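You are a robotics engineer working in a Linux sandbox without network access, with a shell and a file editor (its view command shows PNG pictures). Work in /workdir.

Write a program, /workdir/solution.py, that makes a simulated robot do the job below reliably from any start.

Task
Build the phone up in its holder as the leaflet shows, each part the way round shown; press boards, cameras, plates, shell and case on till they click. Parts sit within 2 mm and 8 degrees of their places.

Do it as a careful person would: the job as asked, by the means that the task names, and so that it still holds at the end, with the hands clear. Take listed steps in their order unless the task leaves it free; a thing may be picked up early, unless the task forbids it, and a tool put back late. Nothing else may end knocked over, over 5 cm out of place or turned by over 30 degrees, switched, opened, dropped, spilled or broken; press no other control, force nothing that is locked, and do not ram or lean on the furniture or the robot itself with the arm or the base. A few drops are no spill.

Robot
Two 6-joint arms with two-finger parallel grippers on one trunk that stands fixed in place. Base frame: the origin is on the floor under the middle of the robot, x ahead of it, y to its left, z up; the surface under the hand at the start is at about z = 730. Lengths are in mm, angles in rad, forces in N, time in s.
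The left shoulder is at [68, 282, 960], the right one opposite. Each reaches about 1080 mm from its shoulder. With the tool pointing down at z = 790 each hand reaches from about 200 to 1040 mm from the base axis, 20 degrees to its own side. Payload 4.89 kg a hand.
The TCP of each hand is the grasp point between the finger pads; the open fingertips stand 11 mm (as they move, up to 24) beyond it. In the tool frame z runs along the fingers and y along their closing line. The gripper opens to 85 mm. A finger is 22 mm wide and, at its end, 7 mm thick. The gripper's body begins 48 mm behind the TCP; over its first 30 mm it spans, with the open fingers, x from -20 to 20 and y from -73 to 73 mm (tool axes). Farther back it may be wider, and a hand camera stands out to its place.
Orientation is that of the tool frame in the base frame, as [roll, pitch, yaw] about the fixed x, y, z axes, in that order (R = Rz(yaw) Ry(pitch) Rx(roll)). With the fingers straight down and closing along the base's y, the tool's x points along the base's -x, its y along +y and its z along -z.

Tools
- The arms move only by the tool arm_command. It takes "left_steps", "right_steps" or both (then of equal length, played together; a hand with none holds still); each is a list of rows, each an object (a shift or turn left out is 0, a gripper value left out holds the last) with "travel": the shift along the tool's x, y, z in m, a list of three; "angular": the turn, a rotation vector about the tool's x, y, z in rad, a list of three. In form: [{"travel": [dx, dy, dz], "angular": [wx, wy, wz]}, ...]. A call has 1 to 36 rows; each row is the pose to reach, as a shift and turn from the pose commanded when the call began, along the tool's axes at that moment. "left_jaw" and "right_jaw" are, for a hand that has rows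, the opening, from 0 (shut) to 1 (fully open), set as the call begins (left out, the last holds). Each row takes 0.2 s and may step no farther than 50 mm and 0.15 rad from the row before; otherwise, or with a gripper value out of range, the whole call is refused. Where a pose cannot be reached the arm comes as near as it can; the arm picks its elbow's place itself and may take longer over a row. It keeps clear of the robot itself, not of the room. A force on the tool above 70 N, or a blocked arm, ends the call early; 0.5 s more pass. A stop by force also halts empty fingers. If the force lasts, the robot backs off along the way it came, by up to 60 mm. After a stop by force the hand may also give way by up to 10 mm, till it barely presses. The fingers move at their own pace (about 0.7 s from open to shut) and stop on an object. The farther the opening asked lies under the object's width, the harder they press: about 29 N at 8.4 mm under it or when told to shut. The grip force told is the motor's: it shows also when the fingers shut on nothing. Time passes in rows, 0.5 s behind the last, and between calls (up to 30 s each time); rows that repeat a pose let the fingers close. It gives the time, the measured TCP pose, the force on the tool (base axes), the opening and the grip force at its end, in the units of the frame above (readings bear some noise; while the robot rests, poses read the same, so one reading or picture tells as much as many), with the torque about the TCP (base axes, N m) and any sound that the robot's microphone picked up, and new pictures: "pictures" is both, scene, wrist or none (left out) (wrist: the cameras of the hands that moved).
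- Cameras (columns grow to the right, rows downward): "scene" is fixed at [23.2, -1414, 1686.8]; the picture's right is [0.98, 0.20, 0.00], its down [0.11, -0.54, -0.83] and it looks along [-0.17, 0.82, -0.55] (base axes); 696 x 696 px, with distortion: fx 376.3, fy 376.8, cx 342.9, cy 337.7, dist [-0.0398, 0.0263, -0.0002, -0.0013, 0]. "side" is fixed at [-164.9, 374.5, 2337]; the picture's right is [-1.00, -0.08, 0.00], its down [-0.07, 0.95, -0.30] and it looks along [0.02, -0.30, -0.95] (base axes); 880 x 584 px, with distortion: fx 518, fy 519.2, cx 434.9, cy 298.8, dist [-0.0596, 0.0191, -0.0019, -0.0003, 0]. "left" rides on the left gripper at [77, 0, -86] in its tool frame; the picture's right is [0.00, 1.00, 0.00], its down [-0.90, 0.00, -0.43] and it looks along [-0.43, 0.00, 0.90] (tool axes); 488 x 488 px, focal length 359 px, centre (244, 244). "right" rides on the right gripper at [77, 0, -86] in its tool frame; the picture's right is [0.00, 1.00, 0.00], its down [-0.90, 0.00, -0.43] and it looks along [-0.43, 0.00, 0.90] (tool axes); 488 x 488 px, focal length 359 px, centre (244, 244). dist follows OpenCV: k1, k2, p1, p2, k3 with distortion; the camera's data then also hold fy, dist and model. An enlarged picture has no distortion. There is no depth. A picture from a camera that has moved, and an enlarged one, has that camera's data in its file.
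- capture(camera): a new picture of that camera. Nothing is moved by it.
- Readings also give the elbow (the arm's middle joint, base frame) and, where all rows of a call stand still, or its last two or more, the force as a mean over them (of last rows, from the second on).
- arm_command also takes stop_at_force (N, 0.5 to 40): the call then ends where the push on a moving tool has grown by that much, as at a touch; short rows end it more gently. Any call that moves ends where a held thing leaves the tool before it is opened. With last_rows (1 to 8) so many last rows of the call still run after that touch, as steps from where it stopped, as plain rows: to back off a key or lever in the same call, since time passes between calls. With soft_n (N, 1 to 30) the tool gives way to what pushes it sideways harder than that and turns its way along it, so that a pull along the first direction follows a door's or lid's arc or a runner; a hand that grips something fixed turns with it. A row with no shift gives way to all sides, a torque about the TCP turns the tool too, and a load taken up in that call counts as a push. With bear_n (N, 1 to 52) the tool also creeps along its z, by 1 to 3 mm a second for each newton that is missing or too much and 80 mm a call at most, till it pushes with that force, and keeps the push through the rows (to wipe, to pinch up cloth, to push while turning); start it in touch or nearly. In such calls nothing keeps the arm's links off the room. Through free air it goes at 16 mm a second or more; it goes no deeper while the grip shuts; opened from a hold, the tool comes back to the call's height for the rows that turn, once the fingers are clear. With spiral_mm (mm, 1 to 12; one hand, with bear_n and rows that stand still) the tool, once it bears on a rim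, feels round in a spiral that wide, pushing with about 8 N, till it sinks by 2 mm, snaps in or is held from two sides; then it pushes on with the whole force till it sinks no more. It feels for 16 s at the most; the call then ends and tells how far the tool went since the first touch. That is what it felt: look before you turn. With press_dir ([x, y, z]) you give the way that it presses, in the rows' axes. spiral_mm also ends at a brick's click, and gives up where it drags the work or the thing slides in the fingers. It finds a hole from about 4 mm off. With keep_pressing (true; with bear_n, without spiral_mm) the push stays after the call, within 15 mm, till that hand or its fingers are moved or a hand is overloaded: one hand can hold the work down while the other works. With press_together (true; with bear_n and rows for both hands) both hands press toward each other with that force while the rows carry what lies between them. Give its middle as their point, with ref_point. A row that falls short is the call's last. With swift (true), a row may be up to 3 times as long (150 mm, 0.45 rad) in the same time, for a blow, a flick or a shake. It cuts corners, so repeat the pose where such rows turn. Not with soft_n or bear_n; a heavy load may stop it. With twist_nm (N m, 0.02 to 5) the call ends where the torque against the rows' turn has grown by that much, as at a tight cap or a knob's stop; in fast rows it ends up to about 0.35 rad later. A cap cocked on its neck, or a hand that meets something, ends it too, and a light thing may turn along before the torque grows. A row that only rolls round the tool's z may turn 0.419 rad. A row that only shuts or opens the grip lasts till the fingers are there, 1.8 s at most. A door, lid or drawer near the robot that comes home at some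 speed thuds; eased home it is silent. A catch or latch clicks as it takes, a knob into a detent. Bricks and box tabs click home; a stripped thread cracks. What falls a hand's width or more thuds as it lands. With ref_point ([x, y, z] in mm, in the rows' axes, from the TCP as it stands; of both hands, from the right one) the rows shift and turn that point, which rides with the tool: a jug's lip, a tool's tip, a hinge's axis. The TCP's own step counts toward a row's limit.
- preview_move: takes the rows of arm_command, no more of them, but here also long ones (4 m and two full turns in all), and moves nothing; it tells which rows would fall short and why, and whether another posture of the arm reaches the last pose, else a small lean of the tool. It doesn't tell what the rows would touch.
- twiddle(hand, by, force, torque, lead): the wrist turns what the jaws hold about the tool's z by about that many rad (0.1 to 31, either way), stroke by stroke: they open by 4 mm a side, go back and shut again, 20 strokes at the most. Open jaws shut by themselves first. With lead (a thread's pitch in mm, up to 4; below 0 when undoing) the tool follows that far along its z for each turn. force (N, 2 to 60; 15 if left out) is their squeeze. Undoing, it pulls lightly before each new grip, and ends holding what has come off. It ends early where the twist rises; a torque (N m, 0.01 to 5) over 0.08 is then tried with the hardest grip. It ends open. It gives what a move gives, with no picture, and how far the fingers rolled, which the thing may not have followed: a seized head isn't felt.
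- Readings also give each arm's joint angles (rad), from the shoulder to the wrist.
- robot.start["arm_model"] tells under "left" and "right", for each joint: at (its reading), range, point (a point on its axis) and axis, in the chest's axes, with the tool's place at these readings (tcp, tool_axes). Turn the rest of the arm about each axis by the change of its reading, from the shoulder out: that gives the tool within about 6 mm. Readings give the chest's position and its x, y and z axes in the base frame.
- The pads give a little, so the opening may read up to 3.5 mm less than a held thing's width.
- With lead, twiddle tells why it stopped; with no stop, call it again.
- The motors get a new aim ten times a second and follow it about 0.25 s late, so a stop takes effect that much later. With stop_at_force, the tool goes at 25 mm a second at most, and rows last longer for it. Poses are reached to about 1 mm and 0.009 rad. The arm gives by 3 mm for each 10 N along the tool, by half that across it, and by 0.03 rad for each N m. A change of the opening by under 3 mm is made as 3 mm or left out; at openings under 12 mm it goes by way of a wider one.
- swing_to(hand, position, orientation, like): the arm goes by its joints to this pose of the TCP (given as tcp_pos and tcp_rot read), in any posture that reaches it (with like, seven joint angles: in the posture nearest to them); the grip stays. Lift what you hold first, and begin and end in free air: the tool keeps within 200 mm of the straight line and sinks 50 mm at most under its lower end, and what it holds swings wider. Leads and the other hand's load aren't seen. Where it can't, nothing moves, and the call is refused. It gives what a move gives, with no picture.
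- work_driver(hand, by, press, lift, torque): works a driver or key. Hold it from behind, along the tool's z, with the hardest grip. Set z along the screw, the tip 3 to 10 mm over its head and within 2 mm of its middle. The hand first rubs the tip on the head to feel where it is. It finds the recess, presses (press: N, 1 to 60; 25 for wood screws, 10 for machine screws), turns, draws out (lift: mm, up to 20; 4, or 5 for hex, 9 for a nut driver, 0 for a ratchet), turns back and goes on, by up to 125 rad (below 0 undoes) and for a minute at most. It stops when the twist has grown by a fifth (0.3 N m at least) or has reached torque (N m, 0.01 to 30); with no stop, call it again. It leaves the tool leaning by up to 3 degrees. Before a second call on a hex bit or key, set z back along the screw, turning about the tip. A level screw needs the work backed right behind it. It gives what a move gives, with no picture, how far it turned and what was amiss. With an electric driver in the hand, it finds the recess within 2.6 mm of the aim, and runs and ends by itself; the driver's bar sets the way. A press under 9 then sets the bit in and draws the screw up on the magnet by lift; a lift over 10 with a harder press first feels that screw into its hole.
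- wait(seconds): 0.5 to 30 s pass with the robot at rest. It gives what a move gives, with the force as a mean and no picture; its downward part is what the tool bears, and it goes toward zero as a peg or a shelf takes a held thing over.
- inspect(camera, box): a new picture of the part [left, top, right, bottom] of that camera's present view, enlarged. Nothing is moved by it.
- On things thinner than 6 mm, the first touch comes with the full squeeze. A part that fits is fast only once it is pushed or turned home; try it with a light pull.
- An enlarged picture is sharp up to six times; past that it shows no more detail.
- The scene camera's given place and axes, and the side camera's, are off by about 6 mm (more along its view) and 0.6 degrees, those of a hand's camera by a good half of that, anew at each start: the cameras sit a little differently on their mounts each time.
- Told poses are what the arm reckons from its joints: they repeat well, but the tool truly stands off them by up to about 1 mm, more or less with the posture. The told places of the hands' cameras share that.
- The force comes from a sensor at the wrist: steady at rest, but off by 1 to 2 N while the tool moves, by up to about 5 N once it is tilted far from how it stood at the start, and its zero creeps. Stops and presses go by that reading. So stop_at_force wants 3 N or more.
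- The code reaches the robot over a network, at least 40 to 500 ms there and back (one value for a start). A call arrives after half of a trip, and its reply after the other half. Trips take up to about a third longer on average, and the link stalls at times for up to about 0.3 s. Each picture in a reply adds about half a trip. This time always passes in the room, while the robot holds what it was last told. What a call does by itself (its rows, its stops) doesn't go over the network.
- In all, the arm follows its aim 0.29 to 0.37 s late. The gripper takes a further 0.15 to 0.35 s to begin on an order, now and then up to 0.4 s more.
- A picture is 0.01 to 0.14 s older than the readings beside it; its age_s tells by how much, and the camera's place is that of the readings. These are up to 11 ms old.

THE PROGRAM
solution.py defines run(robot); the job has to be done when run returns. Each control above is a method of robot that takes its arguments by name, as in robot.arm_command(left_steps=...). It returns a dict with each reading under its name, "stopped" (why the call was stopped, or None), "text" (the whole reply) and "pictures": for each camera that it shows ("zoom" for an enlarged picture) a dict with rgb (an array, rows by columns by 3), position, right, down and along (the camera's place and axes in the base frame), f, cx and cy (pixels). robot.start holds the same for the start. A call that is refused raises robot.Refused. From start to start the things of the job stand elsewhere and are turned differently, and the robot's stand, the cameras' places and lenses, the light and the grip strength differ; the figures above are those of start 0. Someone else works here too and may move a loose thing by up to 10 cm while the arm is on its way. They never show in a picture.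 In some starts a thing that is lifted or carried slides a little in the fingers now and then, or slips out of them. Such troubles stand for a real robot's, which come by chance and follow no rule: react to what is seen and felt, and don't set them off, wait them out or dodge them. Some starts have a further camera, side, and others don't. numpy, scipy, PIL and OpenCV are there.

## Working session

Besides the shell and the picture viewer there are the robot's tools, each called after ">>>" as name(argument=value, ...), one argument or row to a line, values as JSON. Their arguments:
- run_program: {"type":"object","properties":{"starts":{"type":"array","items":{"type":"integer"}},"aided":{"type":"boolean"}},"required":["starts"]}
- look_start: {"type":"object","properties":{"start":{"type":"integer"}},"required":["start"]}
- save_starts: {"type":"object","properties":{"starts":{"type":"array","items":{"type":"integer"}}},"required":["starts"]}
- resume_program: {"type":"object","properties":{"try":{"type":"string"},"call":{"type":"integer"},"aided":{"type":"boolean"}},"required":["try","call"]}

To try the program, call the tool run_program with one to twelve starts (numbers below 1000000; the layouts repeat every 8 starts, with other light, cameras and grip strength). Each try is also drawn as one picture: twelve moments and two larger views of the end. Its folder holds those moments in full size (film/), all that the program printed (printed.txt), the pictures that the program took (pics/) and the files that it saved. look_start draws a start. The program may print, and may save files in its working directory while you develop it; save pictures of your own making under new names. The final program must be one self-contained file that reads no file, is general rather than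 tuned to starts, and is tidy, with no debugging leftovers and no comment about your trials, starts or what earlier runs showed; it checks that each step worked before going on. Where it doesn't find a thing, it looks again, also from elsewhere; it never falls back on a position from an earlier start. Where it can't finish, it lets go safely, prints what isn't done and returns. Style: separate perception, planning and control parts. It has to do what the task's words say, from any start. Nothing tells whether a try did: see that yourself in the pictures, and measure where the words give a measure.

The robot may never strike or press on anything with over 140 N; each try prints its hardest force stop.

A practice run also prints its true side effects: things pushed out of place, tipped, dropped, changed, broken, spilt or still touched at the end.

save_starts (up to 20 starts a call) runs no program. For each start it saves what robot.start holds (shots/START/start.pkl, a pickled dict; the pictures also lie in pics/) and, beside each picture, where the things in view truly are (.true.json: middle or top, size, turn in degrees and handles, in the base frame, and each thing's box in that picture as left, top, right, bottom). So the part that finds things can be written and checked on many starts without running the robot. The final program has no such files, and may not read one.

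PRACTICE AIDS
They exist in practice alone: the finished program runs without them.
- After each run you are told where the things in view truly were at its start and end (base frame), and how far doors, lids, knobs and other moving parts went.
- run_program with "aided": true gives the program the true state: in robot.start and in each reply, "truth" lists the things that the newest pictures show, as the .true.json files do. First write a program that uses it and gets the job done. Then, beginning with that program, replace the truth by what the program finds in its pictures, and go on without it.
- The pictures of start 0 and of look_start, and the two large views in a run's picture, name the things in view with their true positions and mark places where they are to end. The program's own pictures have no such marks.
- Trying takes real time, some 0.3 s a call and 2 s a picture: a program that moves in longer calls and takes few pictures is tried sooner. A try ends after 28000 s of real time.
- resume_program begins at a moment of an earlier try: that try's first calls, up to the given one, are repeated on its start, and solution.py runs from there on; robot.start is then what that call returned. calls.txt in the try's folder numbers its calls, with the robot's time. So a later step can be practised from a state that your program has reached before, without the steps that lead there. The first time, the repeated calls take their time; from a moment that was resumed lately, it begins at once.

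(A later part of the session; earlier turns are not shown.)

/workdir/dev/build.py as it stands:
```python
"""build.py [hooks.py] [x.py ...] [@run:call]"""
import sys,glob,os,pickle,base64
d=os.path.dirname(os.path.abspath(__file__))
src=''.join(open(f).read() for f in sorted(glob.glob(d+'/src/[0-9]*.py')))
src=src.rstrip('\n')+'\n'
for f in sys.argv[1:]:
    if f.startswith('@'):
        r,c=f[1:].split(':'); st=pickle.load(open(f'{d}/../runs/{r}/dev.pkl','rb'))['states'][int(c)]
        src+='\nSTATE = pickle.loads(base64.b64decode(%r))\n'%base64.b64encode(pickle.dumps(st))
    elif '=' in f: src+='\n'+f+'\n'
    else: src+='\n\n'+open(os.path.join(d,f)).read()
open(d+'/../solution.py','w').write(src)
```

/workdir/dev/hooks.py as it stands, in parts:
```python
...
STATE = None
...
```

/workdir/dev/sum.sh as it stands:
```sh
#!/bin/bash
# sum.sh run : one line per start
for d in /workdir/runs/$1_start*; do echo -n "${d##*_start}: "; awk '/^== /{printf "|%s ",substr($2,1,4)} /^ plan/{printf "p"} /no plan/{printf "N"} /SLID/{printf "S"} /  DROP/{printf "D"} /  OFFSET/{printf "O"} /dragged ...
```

>>> run_program(
  starts=[0,5,7,14],
  aided=true,
)

```text
start 0: the program ran to its end; ended at 248 s after 146 calls; force stops 0; side effects: none; picture: runs/038_start0/film.png
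truly, at the start (base frame, mm): vibration motor middle [440.0, 140.0, 743.0], turned -90.0 degrees; earpiece middle [583.0, 247.0, 736.0], turned -97.0 degrees; loudspeaker middle [481.0, 217.0, 736.0], turned -92.0 degrees; lithium battery middle [630.0, -165.0, 743.0], turned -90.0 degrees; sim carrier middle [630.0, -250.0, 741.0], turned -90.0 degrees; main board middle [530.0, 195.0, 741.0], turned -90.0 degrees; board shield middle [602.0, 197.0, 739.0], turned -95.0 degrees; large camera middle [440.0, 195.0, 744.0], turned -90.0 degrees; small camera middle [530.0, 140.0, 743.0], turned -90.0 degrees; charging board middle [606.0, 156.0, 739.0], turned -92.0 degrees; antenna plate middle [530.0, 255.0, 741.0], turned -90.0 degrees; rear shell middle [440.0, -200.0, 743.0], turned -90.0 degrees; bumper case middle [536.0, -212.0, 745.0], turned -96.0 degrees; precision driver middle [626.0, 351.0, 795.0], turned -90.0 degrees; precision driver middle [626.0, 387.0, 795.0], turned -90.0 degrees; precision driver middle [662.0, 351.0, 795.0], turned -90.0 degrees
truly, at the end (base frame, mm): vibration motor middle [440.0, 140.0, 743.0], turned -90.0 degrees; earpiece middle [583.0, 247.0, 736.0], turned -97.0 degrees; loudspeaker middle [481.0, 217.0, 736.0], turned -92.0 degrees; lithium battery middle [630.0, -165.0, 743.0], turned -90.0 degrees; sim carrier middle [563.0, 38.0, 753.0], turned -90.0 degrees; main board middle [530.0, 195.0, 741.0], turned -90.0 degrees; board shield middle [602.0, 197.0, 739.0], turned -95.0 degrees; large camera middle [440.0, 195.0, 744.0], turned -90.0 degrees; small camera middle [530.0, 140.0, 743.0], turned -90.0 degrees; charging board middle [606.0, 156.0, 739.0], turned -92.0 degrees; antenna plate middle [530.0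, 255.0, 741.0], turned -90.0 degrees; rear shell middle [440.0, -200.0, 743.0], turned -90.0 degrees; bumper case middle [536.0, -212.0, 745.0], turned -96.0 degrees; precision driver middle [626.0, 351.0, 795.0], turned -90.0 degrees; precision driver middle [626.0, 387.0, 795.0], turned -90.0 degrees; precision driver middle [662.0, 351.0, 795.0], turned -90.0 degrees
                                                                                                                                                                                                                                                                                                                                                                                                                                                                                                                                                                                                                                                                                                                                                                                                                                                                                                                                                                                                                                                                                                                                                                                                                                                                                                                                                                                                                                                                                                                                                                                                                                                                                                                                                                                                                                                                                                                                                                                                                                                                                                          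                                                                                                                                                                                                                                                                                                                                                                                                                                                                                        .

start 5: the program ran to its end; ended at 213 s after 126 calls; force stops 0; side effects: none; picture: runs/038_start5/film.png
truly, at the start (base frame, mm): earpiece middle [607.0, 250.0, 738.0], turned -61.0 degrees; loudspeaker middle [475.0, 192.0, 736.0], turned -97.0 degrees; lithium battery middle [630.0, -165.0, 743.0], turned -90.0 degrees; sim carrier middle [630.0, -250.0, 741.0], turned -90.0 degrees; main board middle [530.0, 177.0, 739.0], turned -91.0 degrees; board shield middle [620.0, 179.0, 738.0], turned -94.0 degrees; small camera middle [530.0, 140.0, 743.0], turned -90.0 degrees; charging board middle [620.0, 140.0, 742.0], turned -90.0 degrees; antenna plate middle [530.0, 255.0, 741.0], turned -90.0 degrees; rear shell middle [440.0, -200.0, 743.0], turned -90.0 degrees; bumper case middle [535.0, -200.0, 745.0], turned -90.0 degrees; precision driver middle [662.0, 351.0, 795.0], turned -90.0 degrees; precision driver middle [626.0, 351.0, 795.0], turned -90.0 degrees; precision driver middle [662.0, 387.0, 795.0], turned -90.0 degrees; precision driver middle [626.0, 387.0, 795.0], turned -90.0 degrees; precision driver middle [662.0, 423.0, 795.0], turned -90.0 degrees
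truly, at the end (base frame, mm): earpiece middle [607.0, 250.0, 738.0], turned -61.0 degrees; loudspeaker middle [475.0, 192.0, 736.0], turned -97.0 degrees; lithium battery middle [630.0, -165.0, 743.0], turned -90.0 degrees; sim carrier middle [563.0, 39.0, 753.0], turned -90.0 degrees; main board middle [530.0, 177.0, 739.0], turned -91.0 degrees; board shield middle [620.0, 179.0, 738.0], turned -94.0 degrees; small camera middle [530.0, 140.0, 743.0], turned -90.0 degrees; charging board middle [620.0, 140.0, 742.0], turned -90.0 degrees; antenna plate middle [530.0, 255.0, 741.0], turned -90.0 degrees; rear shell middle [440.0, -200.0, 743.0], turned -90.0 degrees; bumper case middle [535.0, -200.0, 745.0], turned -90.0 degrees; precision driver middle [662.0, 351.0, 795.0], turned -90.0 degrees; precision driver middle [626.0, 351.0, 795.0], turned -90.0 degrees; precision driver middle [662.0, 387.0, 795.0], turned -90.0 degrees; precision driver middle [626.0, 387.0, 795.0], turned -90.0 degrees; precision driver middle [662.0, 423.0, 795.0], turned -90.0 degrees
                                                                                                                                                                                                                                                                                                                                                                                                                                                                                                                                                                                                                                                                                                                                                                                                                                                                                                                                                                                                                                                                                                                                                                                                                                                                                                                                                            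                                                                                                                                                                                                                                                                                                                                                                                                                                                                                                                                                                                                                                                                                                                                                                                                                                                                                                                                                                                                                                                                                                                                                                                                                                      .

start 7: the program ran to its end; ended at 278 s after 152 calls; force stops 0; side effects: none; picture: runs/038_start7/film.png
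truly, at the start (base frame, mm): earpiece middle [631.0, 241.0, 736.0], turned -119.0 degrees; loudspeaker middle [477.0, 224.0, 736.0], turned -88.0 degrees; lithium battery middle [630.0, -165.0, 743.0], turned -90.0 degrees; sim carrier middle [636.0, -251.0, 741.0], turned -93.0 degrees; main board middle [529.0, 195.0, 741.0], turned -88.0 degrees; board shield middle [618.0, 197.0, 741.0], turned -87.0 degrees; small camera middle [530.0, 140.0, 743.0], turned -90.0 degrees; charging board middle [578.0, 149.0, 735.0], turned -80.0 degrees; antenna plate middle [530.0, 255.0, 741.0], turned -90.0 degrees; rear shell middle [440.0, -200.0, 743.0], turned -90.0 degrees; bumper case middle [541.0, -203.0, 745.0], turned -93.0 degrees; precision driver middle [626.0, 351.0, 795.0], turned -90.0 degrees; precision driver middle [626.0, 387.0, 795.0], turned -90.0 degrees; precision driver middle [662.0, 351.0, 795.0], turned -90.0 degrees; precision driver middle [662.0, 387.0, 795.0], turned -90.0 degrees; precision driver middle [626.0, 423.0, 795.0], turned -90.0 degrees
truly, at the end (base frame, mm): earpiece middle [631.0, 241.0, 736.0], turned -119.0 degrees; loudspeaker middle [477.0, 224.0, 736.0], turned -88.0 degrees; lithium battery middle [630.0, -165.0, 743.0], turned -90.0 degrees; sim carrier middle [563.0, 39.0, 753.0], turned -90.0 degrees; main board middle [529.0, 195.0, 741.0], turned -88.0 degrees; board shield middle [618.0, 197.0, 741.0], turned -87.0 degrees; small camera middle [530.0, 140.0, 743.0], turned -90.0 degrees; charging board middle [578.0, 149.0, 735.0], turned -80.0 degrees; antenna plate middle [530.0, 255.0, 741.0], turned -90.0 degrees; rear shell middle [440.0, -200.0, 743.0], turned -90.0 degrees; bumper case middle [541.0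, -203.0, 745.0], turned -93.0 degrees; precision driver middle [626.0, 351.0, 795.0], turned -90.0 degrees; precision driver middle [626.0, 387.0, 795.0], turned -90.0 degrees; precision driver middle [662.0, 351.0, 795.0], turned -90.0 degrees; precision driver middle [662.0, 387.0, 795.0], turned -90.0 degrees; precision driver middle [626.0, 423.0, 795.0], turned -90.0 degrees
                                                                                                                                                                                                                                                                                                                                                                                                                                                                                                                                                                                                                                                                                                                                                                                                                                                                                                                                                                                                                                                                                                                                                                                                                                                                                                                                                                                                                                                                                                                                                                                                                                                                                                                                                                                                                                                                                                                                                                                                                                                                                                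                                                                                                                                                                                                                                                                                                                                                                                                                                                                                                  .

start 14: the program ran to its end; ended at 255 s after 149 calls; force stops 0; side effects: none; picture: runs/038_start14/film.png
truly, at the start (base frame, mm): vibration motor middle [440.0, 140.0, 743.0], turned -90.0 degrees; earpiece middle [622.0, 241.0, 736.0], turned 91.0 degrees; loudspeaker middle [445.0, 238.0, 736.0], turned -91.0 degrees; lithium battery middle [630.0, -165.0, 743.0], turned -90.0 degrees; sim carrier middle [632.0, -249.0, 741.0], turned -95.0 degrees; main board middle [540.0, 194.0, 741.0], turned -91.0 degrees; board shield middle [613.0, 195.0, 741.0], turned -91.0 degrees; large camera middle [440.0, 195.0, 744.0], turned -90.0 degrees; small camera middle [530.0, 140.0, 743.0], turned -90.0 degrees; charging board middle [620.0, 140.0, 742.0], turned -90.0 degrees; antenna plate middle [530.0, 255.0, 741.0], turned -90.0 degrees; rear shell middle [440.0, -200.0, 743.0], turned -90.0 degrees; bumper case middle [528.0, -204.0, 745.0], turned -86.0 degrees; precision driver middle [626.0, 351.0, 795.0], turned -90.0 degrees; precision driver middle [662.0, 351.0, 795.0], turned -90.0 degrees; precision driver middle [626.0, 387.0, 795.0], turned -90.0 degrees
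truly, at the end (base frame, mm): vibration motor middle [440.0, 140.0, 743.0], turned -90.0 degrees; earpiece middle [622.0, 241.0, 736.0], turned 91.0 degrees; loudspeaker middle [445.0, 238.0, 736.0], turned -91.0 degrees; lithium battery middle [630.0, -165.0, 743.0], turned -90.0 degrees; sim carrier middle [563.0, 39.0, 753.0], turned -90.0 degrees; main board middle [540.0, 194.0, 741.0], turned -91.0 degrees; board shield middle [613.0, 195.0, 741.0], turned -91.0 degrees; large camera middle [440.0, 195.0, 744.0], turned -90.0 degrees; small camera middle [530.0, 140.0, 743.0], turned -90.0 degrees; charging board middle [620.0, 140.0, 742.0], turned -90.0 degrees; antenna plate middle [530.0, 255.0, 741.0], turned -90.0 degrees; rear shell middle [440.0, -200.0, 743.0], turned -90.0 degrees; bumper case middle [528.0, -204.0, 745.0], turned -86.0 degrees; precision driver middle [626.0, 351.0, 795.0], turned -90.0 degrees; precision driver middle [662.0, 351.0, 795.0], turned -90.0 degrees; precision driver middle [626.0, 387.0, 795.0], turned -90.0 degrees
                                                                                                                                                                                                                                                                                                                                                                                                                                                                                                                                                                                                                                                                                                                                                                                                                                                                                                                                                                                                                                                                                                                                                                                                                                                                                                                                                                  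                                                                                                                                                                                                                                                                                                                                                                                                                                                                                                                                                                                                                                                                                                                                                                                                                                                                                                                                                                                                                                                                                                                                                                                                                                .
```

```bash
cd /workdir; dev/sum.sh 038; grep -h "gripped\|DROP\|^ plan\|Trying\| measure" runs/038_start{7,14}/printed.txt | cut -c1-110
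```

```text
0: |SIM p|SIM pLD|SIM pp|SIM pp!>14>-1 [146,35]
14: |SIM pD|SIM pppLD|SIM p|SIM p>-1 [149,29]
5: |SIM pLD|SIM pp|SIM p|SIM p>-1 [126,24]
7: |SIM ppLD|SIM pLD|SIM pp|SIM p>14>-1 [152,32]
 #29 measure 0.77/0.77/0.87 [  55.6 -251.   -10.7] [ 0.   0.  -3.1]
 plan 2.6 w 14.3 pinch 0 slack 1.7 at [-10.5   0.   -2.2] pick -3/0 -> [  50. -250.  -10.] 0/0
 #37 gripped 0.59/0.85 [ 0.92 -0.04  0.07] [-3.2 -0.3  1. ] open 14.8
 #51 measure 0.78/0.78/0.89 [  49.5 -250.9  -10.8] [ 0.   0.  -1.1]
 plan 4.5 w 14.3 pinch 0 slack 1.7 at [-8.4  0.  -1.7] pick -1/-12 -> [-32.  39.   3.] 0/-12
  #57 stopped in row 2 (right hand): the held thing left the tool; the commanded pose is now the measured one
  DROP the fingers did not close on the SIM carrier
 #65 measure 0.80/0.80/0.87 [  49.6 -252.9  -10.5] [ 0.  0. -1.]
 plan 10.7 w 14.3 pinch 1 slack 2.5 at [-10.5   0.    4.4] pick -1/20 -> [-32.  39.   3.] 0/20
  #71 stopped in row 3 (right hand): the held thing left the tool; the commanded pose is now the measured one
  DROP the fingers did not close on the SIM carrier
 #79 measure 0.66/0.66/0.72 [  49.1 -254.6   -9.6] [51.5 -1.2  0.7]
 #85 measure 0.79/0.79/0.77 [  49.4 -255.4  -11.3] [57.3  0.6 -0.4]
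 plan 5.1 w 22.9 pinch 0 slack 2.5 at [0.  2.2 2.5] pick -90/7 -> [  50. -250.  -10.] -90/-50
 #94 gripped 0.68/0.61 [ 0.    0.3  -0.35] [ 2.5 -0.8 -0. ] open 23.1
 #108 measure 0.76/0.76/0.87 [  50.1 -249.9  -10.4] [0.  0.  0.7]
 plan 3.3 w 14.3 pinch 0 slack 2.5 at [-8.4  0.  -1.7] pick 1/-12 -> [-32.  39.   3.] 0/-12
 #114 measure 0.76/0.76/0.88 [  49.9 -250.   -10.7] [0.  0.  0.6]
 plan 3.3 w 14.3 pinch 0 slack 2.5 at [-8.4  0.  -1.7] pick 1/-12 -> [-32.  39.   3.] 0/-12
 #122 gripped 0.67/0.85 [0.73 0.12 0.34] [ 9.6 -0.   1. ] open 14.8
 #126 gripped 0.57/0.84 [0.52 0.14 0.14] [4.2 0.2 0. ] open 14.8
 #144 measure 0.70/0.70/0.80 seat [-13.88  -0.25  -0.02] [ 18.7  -1.  178.8]
 #29 measure 0.78/0.78/0.88 [  51.3 -249.2  -11. ] [ 0.   0.  -5.2]
 plan 10.8 w 14.3 pinch 1 slack 2.5 at [-10.5   0.    4.4] pick -5/20 -> [-32.  39.   3.] 0/20
  DROP the fingers did not close on the SIM carrier
 #43 measure 0.81/0.81/0.72 [  51.8 -243.8  -11.6] [-48.9   0.4  -0. ]
 plan 0.7 w 22.9 pinch 0 slack 2.5 at [ 0.  -2.5 -0.3] pick 90/9 -> [-136.   -0.  -16.] 0/-2
 #51 gripped 0.61/0.61 [0.   0.54 0.51] [ 1.5  0.2 -0. ] open 23.2
 #66 measure 0.75/0.75/0.69 [-137.    -1.   -19.3] [  0.  -0. -90.]
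 plan 11.4 w 14.3 pinch 1 slack 2.5 at [-10.5   0.    4.4] pick -90/20 -> [  51. -250.  -10.] -0/20
 #76 gripped 0.66/0.51 [ 0.28  0.01 -0.27] [ 0.4 -0.1 -0.2] open 14.3
 #90 measure 0.79/0.79/0.89 [  50.5 -249.9  -10.5] [0.  0.  0.2]
 plan 3.3 w 14.3 pinch 0 slack 2.5 at [-8.4  0.  -1.7] pick 0/-12 -> [-32.  39.   3.] 0/-12
  #97 stopped in row 4 (right hand): the held thing left the tool; the commanded pose is now the measured one
  DROP the fingers did not close on the SIM carrier
 #104 measure 0.81/0.81/0.89 [  50.8 -247.6  -10.9] [ 0.   0.  -0.7]
 plan 10.7 w 14.3 pinch 1 slack 2.5 at [-10.5   0.    4.4] pick -1/20 -> [-32.  39.   3.] 0/20
 #110 measure 0.79/0.79/0.90 [  50.8 -247.5  -10.7] [ 0.   0.  -0.6]
 plan 10.7 w 14.3 pinch 1 slack 2.5 at [-10.5   0.    4.4] pick -1/20 -> [-32.  39.   3.] 0/20
 #119 gripped 0.70/0.79 [ 0.23  0.06 -0.21] [-0.5 -1.3  0.3] open 14.9
 #140 measure 0.69/0.69/0.85 seat [-13.14   0.24   0.81] [ 14.   -0.6 178.5]
```

```bash
cd /workdir; cp -r dev/src dev/src_038; python3 dev/build.py hooks.py; grep -c "def experiment\|STATE = pickle\|FLIP=\|DROP=" solution.py
```

```text
0
```

>>> run_program(
  starts=[72,73,74,75,76,77,78,79,80,81,82,83],
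)

```text
start 72: the program ran to its end; ended at 1224 s after 721 calls; force stops 0; side effects: none; picture: runs/039_start72/film.png
truly, at the start (base frame, mm): earpiece middle [583.0, 247.0, 736.0], turned -97.0 degrees; loudspeaker middle [481.0, 217.0, 736.0], turned -92.0 degrees; lithium battery middle [630.0, -165.0, 743.0], turned -90.0 degrees; sim carrier middle [630.0, -250.0, 741.0], turned -90.0 degrees; main board middle [530.0, 195.0, 741.0], turned -90.0 degrees; board shield middle [602.0, 197.0, 739.0], turned -95.0 degrees; large camera middle [440.0, 195.0, 744.0], turned -90.0 degrees; small camera middle [530.0, 140.0, 743.0], turned -90.0 degrees; charging board middle [606.0, 156.0, 739.0], turned -92.0 degrees; antenna plate middle [530.0, 255.0, 741.0], turned -90.0 degrees; rear shell middle [440.0, -200.0, 743.0], turned -90.0 degrees; bumper case middle [536.0, -212.0, 745.0], turned -96.0 degrees; precision driver middle [662.0, 351.0, 795.0], turned -90.0 degrees; precision driver middle [626.0, 351.0, 795.0], turned -90.0 degrees; precision driver middle [662.0, 387.0, 795.0], turned -90.0 degrees; precision driver middle [626.0, 387.0, 795.0], turned -90.0 degrees
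truly, at the end (base frame, mm): earpiece middle [580.0, 58.0, 756.0], turned -89.0 degrees; loudspeaker middle [592.0, -50.0, 756.0], turned -90.0 degrees; lithium battery middle [580.0, -7.0, 756.0], turned -90.0 degrees; main board middle [573.0, 39.0, 757.0], turned -90.0 degrees; board shield middle [573.0, 39.0, 760.0], turned -90.0 degrees; large camera middle [599.0, 54.0, 757.0], turned -90.0 degrees; small camera middle [599.0, 40.0, 756.0], turned -90.0 degrees; charging board middle [567.0, -50.0, 755.0], turned -90.0 degrees; antenna plate middle [580.0, -50.0, 760.0], turned -90.0 degrees; rear shell middle [580.0, 0.0, 759.0], turned -90.0 degrees; bumper case middle [580.0, 0.0, 758.0], turned -90.0 degrees; precision driver middle [626.0, 387.0, 795.0], turned -90.0 degrees; precision driver middle [626.0, 423.0, 795.0], turned -90.0 degrees; precision driver middle [626.0, 351.0, 795.0], turned -90.0 degrees; precision driver middle [626.0, 459.0, 795.0], turned -90.0 degrees; bit ring middle [435.0, 405.0, 741.0], turned -90.0 degrees
                                                                                                                                                                                                                                                                                                                                                                                                                                                                                                                                                                                                                                                                                                                                                                                                                                                                                                                                                                                                                                                                                                                                                                                                                                                                                                                                                                               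                                                                                                                                                                                                                                                                                                                                                                                                                                                                                                                                                                                                                                                                                                                                                                                                                                                                                                                                                                                                                                                                                                                                                                                                                   .

start 73: the program ran to its end; ended at 1007 s after 598 calls; force stops 0; side effects: none; picture: runs/039_start73/film.png
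truly, at the start (base frame, mm): vibration motor middle [440.0, 140.0, 743.0], turned -90.0 degrees; earpiece middle [579.0, 247.0, 736.0], turned -91.0 degrees; loudspeaker middle [476.0, 223.0, 736.0], turned -93.0 degrees; lithium battery middle [633.0, -168.0, 743.0], turned -86.0 degrees; sim carrier middle [618.0, -241.0, 738.0], turned -76.0 degrees; main board middle [530.0, 210.0, 740.0], turned -89.0 degrees; board shield middle [594.0, 203.0, 738.0], turned -105.0 degrees; large camera middle [440.0, 195.0, 744.0], turned -90.0 degrees; small camera middle [530.0, 140.0, 743.0], turned -90.0 degrees; charging board middle [621.0, 156.0, 739.0], turned -90.0 degrees; antenna plate middle [530.0, 255.0, 741.0], turned -90.0 degrees; rear shell middle [440.0, -200.0, 743.0], turned -90.0 degrees; bumper case middle [535.0, -200.0, 745.0], turned -90.0 degrees; precision driver middle [626.0, 351.0, 795.0], turned -90.0 degrees; precision driver middle [662.0, 351.0, 795.0], turned -90.0 degrees; precision driver middle [626.0, 387.0, 795.0], turned -90.0 degrees
truly, at the end (base frame, mm): vibration motor middle [599.0, 29.0, 756.0], turned -90.0 degrees; earpiece middle [580.0, 57.0, 756.0], turned -90.0 degrees; loudspeaker middle [592.0, -50.0, 756.0], turned -90.0 degrees; lithium battery middle [580.0, -7.0, 756.0], turned -90.0 degrees; main board middle [573.0, 39.0, 757.0], turned -91.0 degrees; board shield middle [573.0, 39.0, 760.0], turned -90.0 degrees; large camera middle [599.0, 54.0, 757.0], turned -91.0 degrees; small camera middle [599.0, 40.0, 756.0], turned -92.0 degrees; charging board middle [567.0, -50.0, 755.0], turned -91.0 degrees; antenna plate middle [580.0, -50.0, 760.0], turned -90.0 degrees; rear shell middle [580.0, 0.0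, 759.0], turned -90.0 degrees; bumper case middle [580.0, 0.0, 758.0], turned -90.0 degrees; precision driver middle [626.0, 387.0, 795.0], turned -90.0 degrees; precision driver middle [626.0, 423.0, 795.0], turned -90.0 degrees; precision driver middle [626.0, 351.0, 795.0], turned -90.0 degrees; precision driver middle [626.0, 459.0, 795.0], turned -90.0 degrees
                                                                                                                                                                                                                                                                                                                                                                                                                                                                                                                                                                                                                                                                                                                                                                                                                                                                                                                                                                                                                                                                                                                                                                                                                                                                                                                                                                                                                                                                                                                                                                                                                                                                                                                                                                                                                                                                                                                                                                                                                                                                                                               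                                                                                                                                                                                                                                                                                                                                                                                                                                                                                   .

start 74: the program ran to its end; ended at 1039 s after 564 calls; force stops 0; side effects: none; picture: runs/039_start74/film.png
truly, at the start (base frame, mm): vibration motor middle [440.0, 140.0, 743.0], turned -90.0 degrees; earpiece middle [585.0, 151.0, 736.0], turned -110.0 degrees; loudspeaker middle [480.0, 189.0, 736.0], turned -81.0 degrees; lithium battery middle [630.0, -165.0, 743.0], turned -90.0 degrees; sim carrier middle [634.0, -238.0, 737.0], turned -104.0 degrees; main board middle [549.0, 197.0, 740.0], turned -84.0 degrees; board shield middle [620.0, 195.0, 741.0], turned -90.0 degrees; large camera middle [440.0, 195.0, 744.0], turned -90.0 degrees; small camera middle [530.0, 140.0, 743.0], turned -90.0 degrees; charging board middle [620.0, 140.0, 742.0], turned -90.0 degrees; antenna plate middle [549.0, 255.0, 741.0], turned -90.0 degrees; rear shell middle [440.0, -200.0, 743.0], turned -90.0 degrees; bumper case middle [535.0, -200.0, 745.0], turned -90.0 degrees; precision driver middle [626.0, 351.0, 795.0], turned -90.0 degrees; precision driver middle [662.0, 351.0, 795.0], turned -90.0 degrees; precision driver middle [626.0, 387.0, 795.0], turned -90.0 degrees
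truly, at the end (base frame, mm): vibration motor middle [599.0, 29.0, 756.0], turned -91.0 degrees; earpiece middle [580.0, 58.0, 756.0], turned -89.0 degrees; loudspeaker middle [592.0, -51.0, 756.0], turned -90.0 degrees; lithium battery middle [580.0, -8.0, 756.0], turned -90.0 degrees; sim carrier middle [563.0, 39.0, 753.0], turned -89.0 degrees; main board middle [573.0, 39.0, 757.0], turned -90.0 degrees; board shield middle [573.0, 39.0, 760.0], turned -88.0 degrees; large camera middle [599.0, 54.0, 757.0], turned -90.0 degrees; small camera middle [599.0, 40.0, 756.0], turned -91.0 degrees; charging board middle [567.0, -51.0, 755.0], turned -91.0 degrees; antenna plate middle [580.0, -51.0, 760.0], turned -90.0 degrees; rear shell middle [580.0, 0.0, 759.0], turned -90.0 degrees; bumper case middle [580.0, 0.0, 758.0], turned -90.0 degrees; precision driver middle [626.0, 387.0, 795.0], turned -90.0 degrees; precision driver middle [626.0, 423.0, 795.0], turned -90.0 degrees; precision driver middle [626.0, 351.0, 795.0], turned -90.0 degrees
                                                                                                                                                                                                                                                                                                                                                                                                                                                                                                                                                                                                                                                                                                                                                                                                                                                                                                                                                                                                                                                                                                                                                                                                                                                                                                                                                                               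                                                                                                                                                                                                                                                                                                                                                                                                                                                                                                                                                                                                                                                                                                                                                                                                                                                                                                                                                                                                                                                                                                                                                                                                                   .

start 75: the program ran to its end; ended at 692 s after 385 calls; force stops 0; side effects: none; picture: runs/039_start75/film.png
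truly, at the start (base frame, mm): vibration motor middle [440.0, 140.0, 743.0], turned -90.0 degrees; earpiece middle [620.0, 255.0, 743.0], turned -90.0 degrees; loudspeaker middle [434.0, 238.0, 736.0], turned -90.0 degrees; lithium battery middle [630.0, -165.0, 743.0], turned -90.0 degrees; sim carrier middle [632.0, -238.0, 737.0], turned -99.0 degrees; main board middle [530.0, 195.0, 741.0], turned -90.0 degrees; board shield middle [619.0, 207.0, 740.0], turned -86.0 degrees; large camera middle [440.0, 195.0, 744.0], turned -90.0 degrees; small camera middle [530.0, 140.0, 743.0], turned -90.0 degrees; charging board middle [579.0, 166.0, 735.0], turned -93.0 degrees; antenna plate middle [565.0, 255.0, 738.0], turned -90.0 degrees; rear shell middle [440.0, -200.0, 743.0], turned -90.0 degrees; bumper case middle [535.0, -200.0, 745.0], turned -90.0 degrees; precision driver middle [626.0, 351.0, 795.0], turned -90.0 degrees; precision driver middle [662.0, 351.0, 795.0], turned -90.0 degrees; precision driver middle [626.0, 387.0, 795.0], turned -90.0 degrees
truly, at the end (base frame, mm): vibration motor middle [607.0, 28.0, 758.0], turned -87.0 degrees; earpiece middle [585.0, 55.0, 762.0], turned -90.0 degrees; loudspeaker middle [434.0, 238.0, 736.0], turned -90.0 degrees; lithium battery middle [630.0, -165.0, 743.0], turned -90.0 degrees; sim carrier middle [632.0, -238.0, 737.0], turned -99.0 degrees; main board middle [581.0, 36.0, 758.0], turned -88.0 degrees; board shield middle [619.0, 207.0, 740.0], turned -86.0 degrees; large camera middle [606.0, 52.0, 759.0], turned -87.0 degrees; small camera middle [607.0, 38.0, 759.0], turned -88.0 degrees; charging board middle [728.0, -73.0, 732.0], turned -39.0 degrees; antenna plate middle [565.0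, 255.0, 738.0], turned -90.0 degrees; rear shell middle [440.0, -200.0, 743.0], turned -90.0 degrees; bumper case middle [535.0, -200.0, 745.0], turned -90.0 degrees; precision driver middle [626.0, 387.0, 795.0], turned -90.0 degrees; precision driver middle [626.0, 423.0, 795.0], turned -90.0 degrees; precision driver middle [626.0, 351.0, 795.0], turned -90.0 degrees
                                                                                                                                                                                                                                                                                                                                                                                                                                                                                                                                                                                                                                                                                                                                                                                                                                                                                                                                                                                                                                                                                                                                                                                                                                                                                                                                                                                                                                                                                                                                                                                                                                                                                                                                                                                                                                                                                                                                                                                                                                                                                                          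                                                                                                                                                                                                                                                                                                                                                                                                                                                                                        .

start 76: the program ran to its end; ended at 1173 s after 630 calls; force stops 0; side effects: none; picture: runs/039_start76/film.png
truly, at the start (base frame, mm): earpiece middle [595.0, 258.0, 736.0], turned -86.0 degrees; loudspeaker middle [461.0, 239.0, 736.0], turned -93.0 degrees; lithium battery middle [630.0, -165.0, 743.0], turned -90.0 degrees; sim carrier middle [620.0, -252.0, 740.0], turned -85.0 degrees; main board middle [530.0, 195.0, 741.0], turned -90.0 degrees; board shield middle [616.0, 216.0, 738.0], turned -79.0 degrees; large camera middle [440.0, 195.0, 744.0], turned -90.0 degrees; small camera middle [617.0, 140.0, 743.0], turned -95.0 degrees; charging board middle [582.0, 159.0, 735.0], turned -64.0 degrees; antenna plate middle [531.0, 239.0, 738.0], turned -100.0 degrees; rear shell middle [440.0, -200.0, 743.0], turned -90.0 degrees; bumper case middle [535.0, -200.0, 745.0], turned -90.0 degrees; precision driver middle [662.0, 351.0, 795.0], turned -90.0 degrees; precision driver middle [662.0, 387.0, 795.0], turned -90.0 degrees; precision driver middle [626.0, 351.0, 795.0], turned -90.0 degrees; precision driver middle [626.0, 387.0, 795.0], turned -90.0 degrees
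truly, at the end (base frame, mm): earpiece middle [580.0, 58.0, 756.0], turned -92.0 degrees; loudspeaker middle [592.0, -50.0, 756.0], turned -90.0 degrees; lithium battery middle [580.0, -7.0, 756.0], turned -90.0 degrees; main board middle [573.0, 39.0, 757.0], turned -90.0 degrees; board shield middle [573.0, 39.0, 760.0], turned -90.0 degrees; large camera middle [599.0, 54.0, 757.0], turned -89.0 degrees; small camera middle [599.0, 41.0, 756.0], turned -92.0 degrees; charging board middle [567.0, -50.0, 755.0], turned -89.0 degrees; antenna plate middle [580.0, -50.0, 760.0], turned -90.0 degrees; rear shell middle [580.0, 0.0, 759.0], turned -90.0 degrees; bumper case middle [580.0, 0.0, 758.0], turned -90.0 degrees; precision driver middle [626.0, 387.0, 795.0], turned -90.0 degrees; precision driver middle [626.0, 423.0, 795.0], turned -90.0 degrees; precision driver middle [626.0, 351.0, 795.0], turned -90.0 degrees; precision driver middle [626.0, 459.0, 795.0], turned -90.0 degrees; spare bit middle [548.0, 392.0, 748.0], turned -90.0 degrees
                                                                                                                                                                                                                                                                                                                                                                                                                                                                                                                                                                                                                                                                                                                                                                                                                                                                                                                                                                                                                                                                                                                                                                                                                                                                                                                                                                              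                                                                                                                                                                                                                                                                                                                                                                                                                                                                                                                                                                                                                                                                                                                                                                                                                                                                                                                                                                                                                                                                                                                                                                                                                    .

start 77: the program ran to its end; ended at 1171 s after 579 calls; force stops 0; side effects: none; picture: runs/039_start77/film.png
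truly, at the start (base frame, mm): earpiece middle [607.0, 250.0, 738.0], turned -61.0 degrees; loudspeaker middle [475.0, 192.0, 736.0], turned -97.0 degrees; lithium battery middle [630.0, -165.0, 743.0], turned -90.0 degrees; sim carrier middle [630.0, -250.0, 741.0], turned -90.0 degrees; main board middle [530.0, 177.0, 739.0], turned -91.0 degrees; board shield middle [620.0, 179.0, 738.0], turned -94.0 degrees; large camera middle [440.0, 195.0, 744.0], turned -90.0 degrees; small camera middle [530.0, 140.0, 743.0], turned -90.0 degrees; charging board middle [620.0, 140.0, 742.0], turned -90.0 degrees; antenna plate middle [530.0, 255.0, 741.0], turned -90.0 degrees; rear shell middle [440.0, -200.0, 743.0], turned -90.0 degrees; bumper case middle [535.0, -200.0, 745.0], turned -90.0 degrees; precision driver middle [662.0, 351.0, 795.0], turned -90.0 degrees; precision driver middle [662.0, 387.0, 795.0], turned -90.0 degrees; precision driver middle [626.0, 351.0, 795.0], turned -90.0 degrees; precision driver middle [626.0, 387.0, 795.0], turned -90.0 degrees
truly, at the end (base frame, mm): earpiece middle [580.0, 58.0, 756.0], turned -90.0 degrees; loudspeaker middle [592.0, -51.0, 756.0], turned -90.0 degrees; lithium battery middle [580.0, -7.0, 756.0], turned -90.0 degrees; sim carrier middle [563.0, 39.0, 753.0], turned -90.0 degrees; main board middle [573.0, 39.0, 757.0], turned -90.0 degrees; board shield middle [573.0, 39.0, 760.0], turned -90.0 degrees; charging board middle [567.0, -50.0, 755.0], turned -90.0 degrees; antenna plate middle [580.0, -50.0, 760.0], turned -90.0 degrees; rear shell middle [580.0, 0.0, 759.0], turned -90.0 degrees; bumper case middle [580.0, 0.0, 758.0], turned -90.0 degrees; precision driver middle [626.0, 387.0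, 795.0], turned -90.0 degrees; precision driver middle [626.0, 423.0, 795.0], turned -90.0 degrees; precision driver middle [626.0, 351.0, 795.0], turned -90.0 degrees; precision driver middle [626.0, 459.0, 795.0], turned -90.0 degrees; bit ring middle [435.0, 405.0, 741.0], turned -90.0 degrees; spare bit middle [548.0, 392.0, 748.0], turned -90.0 degrees
                                                                                                                                                                                                                                                                                                                                                                                                                                                                                                                                                                                                                                                                                                                                                                                                                                                                                                                                                                                                                                                                                                                                                                                                                                                                                                                                                                                                                                                                                                                                                                                                                                                                                                                                                                                                                                                                                                                                                                                                                                                                                                                       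                                                                                                                                                                                                                                                                                                                                                                                                                                                                           .

start 78: the program ran to its end; ended at 1154 s after 606 calls; force stops 0; side effects: none; picture: runs/039_start78/film.png
truly, at the start (base frame, mm): vibration motor middle [440.0, 140.0, 743.0], turned -90.0 degrees; earpiece middle [622.0, 241.0, 736.0], turned 91.0 degrees; loudspeaker middle [445.0, 239.0, 736.0], turned -91.0 degrees; lithium battery middle [630.0, -165.0, 743.0], turned -90.0 degrees; sim carrier middle [632.0, -249.0, 741.0], turned -95.0 degrees; main board middle [539.0, 194.0, 741.0], turned -91.0 degrees; board shield middle [612.0, 195.0, 741.0], turned -91.0 degrees; large camera middle [440.0, 195.0, 744.0], turned -90.0 degrees; small camera middle [530.0, 140.0, 743.0], turned -90.0 degrees; charging board middle [620.0, 140.0, 742.0], turned -90.0 degrees; antenna plate middle [530.0, 255.0, 741.0], turned -90.0 degrees; rear shell middle [440.0, -200.0, 743.0], turned -90.0 degrees; bumper case middle [528.0, -204.0, 745.0], turned -86.0 degrees; precision driver middle [626.0, 351.0, 795.0], turned -90.0 degrees; precision driver middle [662.0, 351.0, 795.0], turned -90.0 degrees; precision driver middle [626.0, 387.0, 795.0], turned -90.0 degrees
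truly, at the end (base frame, mm): vibration motor middle [599.0, 30.0, 756.0], turned -89.0 degrees; earpiece middle [580.0, 58.0, 756.0], turned -90.0 degrees; loudspeaker middle [592.0, -50.0, 756.0], turned -90.0 degrees; lithium battery middle [580.0, -7.0, 756.0], turned -90.0 degrees; sim carrier middle [563.0, 39.0, 753.0], turned -90.0 degrees; main board middle [573.0, 39.0, 757.0], turned -90.0 degrees; board shield middle [573.0, 39.0, 760.0], turned -90.0 degrees; large camera middle [599.0, 55.0, 757.0], turned -91.0 degrees; small camera middle [599.0, 41.0, 756.0], turned -91.0 degrees; charging board middle [567.0, -50.0, 755.0], turned -90.0 degrees; antenna plate middle [580.0, -50.0, 760.0], turned -90.0 degrees; rear shell middle [580.0, 0.0, 759.0], turned -90.0 degrees; bumper case middle [580.0, 0.0, 758.0], turned -90.0 degrees; precision driver middle [626.0, 387.0, 795.0], turned -90.0 degrees; precision driver middle [626.0, 423.0, 795.0], turned -90.0 degrees; precision driver middle [626.0, 351.0, 795.0], turned -90.0 degrees
                                                                                                                                                                                                                                                                                                                                                                                                                                                                                                                                                                                                                                                                                                                                                                                                                                                                                                                                                                                                                                                                                                                                                                                                                                                                                                                                                                               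                                                                                                                                                                                                                                                                                                                                                                                                                                                                                                                                                                                                                                                                                                                                                                                                                                                                                                                                                                                                                                                                                                                                                                                                                   .

start 79: the program ran to its end; ended at 1204 s after 615 calls; force stops 0; side effects: none; picture: runs/039_start79/film.png
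truly, at the start (base frame, mm): vibration motor middle [440.0, 140.0, 743.0], turned -90.0 degrees; earpiece middle [631.0, 241.0, 736.0], turned -119.0 degrees; loudspeaker middle [477.0, 224.0, 736.0], turned -88.0 degrees; lithium battery middle [630.0, -165.0, 743.0], turned -90.0 degrees; sim carrier middle [636.0, -251.0, 741.0], turned -93.0 degrees; main board middle [529.0, 195.0, 741.0], turned -88.0 degrees; board shield middle [618.0, 197.0, 741.0], turned -87.0 degrees; large camera middle [440.0, 195.0, 744.0], turned -90.0 degrees; small camera middle [530.0, 140.0, 743.0], turned -90.0 degrees; charging board middle [578.0, 149.0, 735.0], turned -80.0 degrees; antenna plate middle [530.0, 255.0, 741.0], turned -90.0 degrees; rear shell middle [440.0, -200.0, 743.0], turned -90.0 degrees; bumper case middle [541.0, -203.0, 745.0], turned -93.0 degrees; precision driver middle [626.0, 351.0, 795.0], turned -90.0 degrees; precision driver middle [662.0, 351.0, 795.0], turned -90.0 degrees; precision driver middle [626.0, 387.0, 795.0], turned -90.0 degrees
truly, at the end (base frame, mm): vibration motor middle [599.0, 30.0, 756.0], turned -90.0 degrees; earpiece middle [580.0, 58.0, 756.0], turned -91.0 degrees; loudspeaker middle [592.0, -51.0, 756.0], turned -89.0 degrees; lithium battery middle [580.0, -7.0, 756.0], turned -90.0 degrees; sim carrier middle [563.0, 39.0, 753.0], turned -90.0 degrees; main board middle [573.0, 39.0, 757.0], turned -90.0 degrees; board shield middle [573.0, 39.0, 760.0], turned -90.0 degrees; large camera middle [599.0, 54.0, 757.0], turned -91.0 degrees; small camera middle [599.0, 40.0, 756.0], turned -92.0 degrees; charging board middle [567.0, -50.0, 755.0], turned -90.0 degrees; antenna plate middle [580.0, -50.0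, 760.0], turned -90.0 degrees; rear shell middle [580.0, 0.0, 759.0], turned -90.0 degrees; bumper case middle [580.0, 0.0, 758.0], turned -90.0 degrees; precision driver middle [626.0, 387.0, 795.0], turned -90.0 degrees; precision driver middle [626.0, 423.0, 795.0], turned -90.0 degrees; precision driver middle [626.0, 351.0, 795.0], turned -90.0 degrees
                                                                                                                                                                                                                                                                                                                                                                                                                                                                                                                                                                                                                                                                                                                                                                                                                                                                                                                                                                                                                                                                                                                                                                                                                                                                                                                                                                                                                                                                                                                                                                                                                                                                                                                                                                                                                                                                                                                                                                                                                                                                                                                       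                                                                                                                                                                                                                                                                                                                                                                                                                                                                           .

start 80: the program ran to its end; ended at 1000 s after 615 calls; force stops 0; side effects: none; picture: runs/039_start80/film.png
truly, at the start (base frame, mm): earpiece middle [583.0, 247.0, 736.0], turned -97.0 degrees; loudspeaker middle [481.0, 217.0, 736.0], turned -92.0 degrees; lithium battery middle [630.0, -165.0, 743.0], turned -90.0 degrees; sim carrier middle [630.0, -250.0, 741.0], turned -90.0 degrees; main board middle [530.0, 195.0, 741.0], turned -90.0 degrees; board shield middle [602.0, 197.0, 739.0], turned -95.0 degrees; large camera middle [440.0, 195.0, 744.0], turned -90.0 degrees; small camera middle [530.0, 140.0, 743.0], turned -90.0 degrees; charging board middle [606.0, 156.0, 739.0], turned -92.0 degrees; antenna plate middle [530.0, 255.0, 741.0], turned -90.0 degrees; rear shell middle [440.0, -200.0, 743.0], turned -90.0 degrees; bumper case middle [536.0, -212.0, 745.0], turned -96.0 degrees; precision driver middle [626.0, 351.0, 795.0], turned -90.0 degrees; precision driver middle [662.0, 351.0, 795.0], turned -90.0 degrees; precision driver middle [626.0, 387.0, 795.0], turned -90.0 degrees; precision driver middle [662.0, 387.0, 795.0], turned -90.0 degrees
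truly, at the end (base frame, mm): earpiece middle [581.0, 57.0, 756.0], turned -90.0 degrees; loudspeaker middle [592.0, -51.0, 756.0], turned -91.0 degrees; lithium battery middle [580.0, -8.0, 756.0], turned -90.0 degrees; sim carrier middle [563.0, 39.0, 753.0], turned -90.0 degrees; main board middle [573.0, 39.0, 757.0], turned -90.0 degrees; board shield middle [573.0, 39.0, 760.0], turned -90.0 degrees; small camera middle [599.0, 40.0, 756.0], turned -90.0 degrees; charging board middle [567.0, -50.0, 755.0], turned -91.0 degrees; antenna plate middle [580.0, -50.0, 760.0], turned -89.0 degrees; rear shell middle [580.0, 0.0, 759.0], turned -90.0 degrees; bumper case middle [580.0, 0.0, 758.0], turned -90.0 degrees; precision driver middle [626.0, 387.0, 795.0], turned -90.0 degrees; precision driver middle [626.0, 423.0, 795.0], turned -90.0 degrees; precision driver middle [626.0, 351.0, 795.0], turned -90.0 degrees; precision driver middle [626.0, 459.0, 795.0], turned -90.0 degrees; spare bit middle [548.0, 392.0, 748.0], turned -90.0 degrees
                                                                                                                                                                                                                                                                                                                                                                                                                                                                                                                                                                                                                                                                                                                                                                                                                                                                                                                                                                                                                                                                                                                                                                                                                                                                                                                                                                               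                                                                                                                                                                                                                                                                                                                                                                                                                                                                                                                                                                                                                                                                                                                                                                                                                                                                                                                                                                                                                                                                                                                                                                                                                   .

start 81: the program ran to its end; ended at 986 s after 590 calls; force stops 0; side effects: none; picture: runs/039_start81/film.png
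truly, at the start (base frame, mm): earpiece middle [579.0, 247.0, 736.0], turned -91.0 degrees; loudspeaker middle [475.0, 223.0, 736.0], turned -93.0 degrees; lithium battery middle [633.0, -168.0, 743.0], turned -86.0 degrees; sim carrier middle [618.0, -241.0, 738.0], turned -75.0 degrees; main board middle [530.0, 210.0, 740.0], turned -89.0 degrees; board shield middle [594.0, 203.0, 738.0], turned -105.0 degrees; large camera middle [440.0, 195.0, 744.0], turned -90.0 degrees; small camera middle [530.0, 140.0, 743.0], turned -90.0 degrees; charging board middle [621.0, 156.0, 739.0], turned -90.0 degrees; antenna plate middle [530.0, 255.0, 741.0], turned -90.0 degrees; rear shell middle [440.0, -200.0, 743.0], turned -90.0 degrees; bumper case middle [535.0, -200.0, 745.0], turned -90.0 degrees; precision driver middle [626.0, 351.0, 795.0], turned -90.0 degrees; precision driver middle [662.0, 351.0, 795.0], turned -90.0 degrees; phone chassis middle [580.0, 0.0, 755.0], turned -90.0 degrees; precision driver middle [626.0, 387.0, 795.0], turned -90.0 degrees
truly, at the end (base frame, mm): earpiece middle [580.0, 58.0, 756.0], turned -90.0 degrees; loudspeaker middle [592.0, -50.0, 756.0], turned -90.0 degrees; lithium battery middle [580.0, -7.0, 756.0], turned -90.0 degrees; main board middle [573.0, 39.0, 757.0], turned -90.0 degrees; board shield middle [573.0, 39.0, 760.0], turned -90.0 degrees; large camera middle [599.0, 55.0, 757.0], turned -89.0 degrees; small camera middle [599.0, 41.0, 756.0], turned -90.0 degrees; charging board middle [567.0, -50.0, 755.0], turned -90.0 degrees; antenna plate middle [580.0, -50.0, 760.0], turned -90.0 degrees; rear shell middle [580.0, 0.0, 759.0], turned -90.0 degrees; bumper case middle [580.0, 0.0, 758.0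], turned -90.0 degrees; precision driver middle [626.0, 387.0, 795.0], turned -90.0 degrees; precision driver middle [626.0, 423.0, 795.0], turned -90.0 degrees; precision driver middle [626.0, 351.0, 795.0], turned -90.0 degrees; precision driver middle [626.0, 459.0, 795.0], turned -90.0 degrees; spare bit middle [548.0, 393.0, 748.0], turned -90.0 degrees
                                                                                                                                                                                                                                                                                                                                                                                                                                                                                                                                                                                                                                                                                                                                                                                                                                                                                                                                                                                                                                                                                                                                                                                                                                                                                                                                                                                                                                                                                                                                                                                                                                                                                                                                                                                                                                                                                                                                                                                                                                                                                                                      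                                                                                                                                                                                                                                                                                                                                                                                                                                                                            .

start 82: the program ran to its end; ended at 981 s after 561 calls; force stops 0; side effects: none; picture: runs/039_start82/film.png
truly, at the start (base frame, mm): vibration motor middle [440.0, 140.0, 743.0], turned -90.0 degrees; earpiece middle [585.0, 151.0, 736.0], turned -110.0 degrees; loudspeaker middle [480.0, 189.0, 736.0], turned -81.0 degrees; lithium battery middle [630.0, -165.0, 743.0], turned -90.0 degrees; sim carrier middle [634.0, -238.0, 737.0], turned -104.0 degrees; main board middle [549.0, 197.0, 740.0], turned -84.0 degrees; board shield middle [620.0, 195.0, 741.0], turned -90.0 degrees; large camera middle [440.0, 195.0, 744.0], turned -90.0 degrees; small camera middle [530.0, 140.0, 743.0], turned -90.0 degrees; charging board middle [620.0, 140.0, 742.0], turned -90.0 degrees; antenna plate middle [549.0, 255.0, 741.0], turned -90.0 degrees; rear shell middle [440.0, -200.0, 743.0], turned -90.0 degrees; bumper case middle [535.0, -200.0, 745.0], turned -90.0 degrees; precision driver middle [626.0, 351.0, 795.0], turned -90.0 degrees; precision driver middle [662.0, 351.0, 795.0], turned -90.0 degrees; precision driver middle [626.0, 387.0, 795.0], turned -90.0 degrees
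truly, at the end (base frame, mm): vibration motor middle [599.0, 29.0, 756.0], turned -90.0 degrees; earpiece middle [580.0, 57.0, 756.0], turned -90.0 degrees; loudspeaker middle [592.0, -51.0, 756.0], turned -90.0 degrees; lithium battery middle [580.0, -8.0, 756.0], turned -90.0 degrees; sim carrier middle [563.0, 39.0, 753.0], turned -90.0 degrees; main board middle [573.0, 39.0, 757.0], turned -91.0 degrees; board shield middle [573.0, 39.0, 760.0], turned -90.0 degrees; large camera middle [599.0, 54.0, 757.0], turned -90.0 degrees; small camera middle [599.0, 40.0, 756.0], turned -90.0 degrees; charging board middle [567.0, -51.0, 755.0], turned -90.0 degrees; antenna plate middle [580.0, -51.0, 760.0], turned -91.0 degrees; rear shell middle [580.0, 0.0, 759.0], turned -90.0 degrees; bumper case middle [580.0, 0.0, 758.0], turned -90.0 degrees; precision driver middle [626.0, 387.0, 795.0], turned -90.0 degrees; precision driver middle [626.0, 423.0, 795.0], turned -90.0 degrees; precision driver middle [626.0, 351.0, 795.0], turned -90.0 degrees
                                                                                                                                                                                                                                                                                                                                                                                                                                                                                                                                                                                                                                                                                                                                                                                                                                                                                                                                                                                                                                                                                                                                                                                                                                                                                                                                                                               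                                                                                                                                                                                                                                                                                                                                                                                                                                                                                                                                                                                                                                                                                                                                                                                                                                                                                                                                                                                                                                                                                                                                                                                                                   .

start 83: the program ran to its end; ended at 1209 s after 645 calls; force stops 0; side effects: none; picture: runs/039_start83/film.png
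truly, at the start (base frame, mm): earpiece middle [620.0, 255.0, 743.0], turned -90.0 degrees; loudspeaker middle [434.0, 238.0, 736.0], turned -90.0 degrees; lithium battery middle [630.0, -165.0, 743.0], turned -90.0 degrees; sim carrier middle [632.0, -238.0, 737.0], turned -99.0 degrees; main board middle [530.0, 195.0, 741.0], turned -90.0 degrees; board shield middle [619.0, 207.0, 740.0], turned -86.0 degrees; large camera middle [440.0, 195.0, 744.0], turned -90.0 degrees; small camera middle [530.0, 140.0, 743.0], turned -90.0 degrees; charging board middle [579.0, 166.0, 735.0], turned -93.0 degrees; antenna plate middle [565.0, 255.0, 738.0], turned -90.0 degrees; rear shell middle [440.0, -200.0, 743.0], turned -90.0 degrees; bumper case middle [535.0, -200.0, 745.0], turned -90.0 degrees; precision driver middle [626.0, 351.0, 795.0], turned -90.0 degrees; precision driver middle [626.0, 387.0, 795.0], turned -90.0 degrees; precision driver middle [662.0, 351.0, 795.0], turned -90.0 degrees; precision driver middle [662.0, 387.0, 795.0], turned -90.0 degrees
truly, at the end (base frame, mm): earpiece middle [581.0, 57.0, 756.0], turned -90.0 degrees; loudspeaker middle [593.0, -50.0, 756.0], turned -90.0 degrees; lithium battery middle [580.0, -8.0, 756.0], turned -90.0 degrees; sim carrier middle [563.0, 39.0, 753.0], turned -90.0 degrees; main board middle [573.0, 39.0, 757.0], turned -90.0 degrees; board shield middle [573.0, 39.0, 760.0], turned -90.0 degrees; large camera middle [599.0, 54.0, 757.0], turned -90.0 degrees; small camera middle [599.0, 40.0, 756.0], turned -90.0 degrees; charging board middle [567.0, -50.0, 755.0], turned -89.0 degrees; antenna plate middle [580.0, -50.0, 760.0], turned -90.0 degrees; rear shell middle [580.0, 0.0, 759.0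], turned -90.0 degrees; bumper case middle [580.0, 0.0, 758.0], turned -90.0 degrees; precision driver middle [626.0, 387.0, 795.0], turned -90.0 degrees; precision driver middle [626.0, 423.0, 795.0], turned -90.0 degrees; precision driver middle [626.0, 351.0, 795.0], turned -90.0 degrees; precision driver middle [626.0, 459.0, 795.0], turned -90.0 degrees
                                                                                                                                                                                                                                                                                                                                                                                                                                                                                                                                                                                                                                                                                                                                                                                                                                                                                                                                                                                                                                                                                                                                                                                                                                                                                                                                                                                                                                                                                                                                                                                                                                                                                                                                                                                                                                                                                                                                                                                                                                                                                                                      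                                                                                                                                                                                                                                                                                                                                                                                                                                                                            .
```

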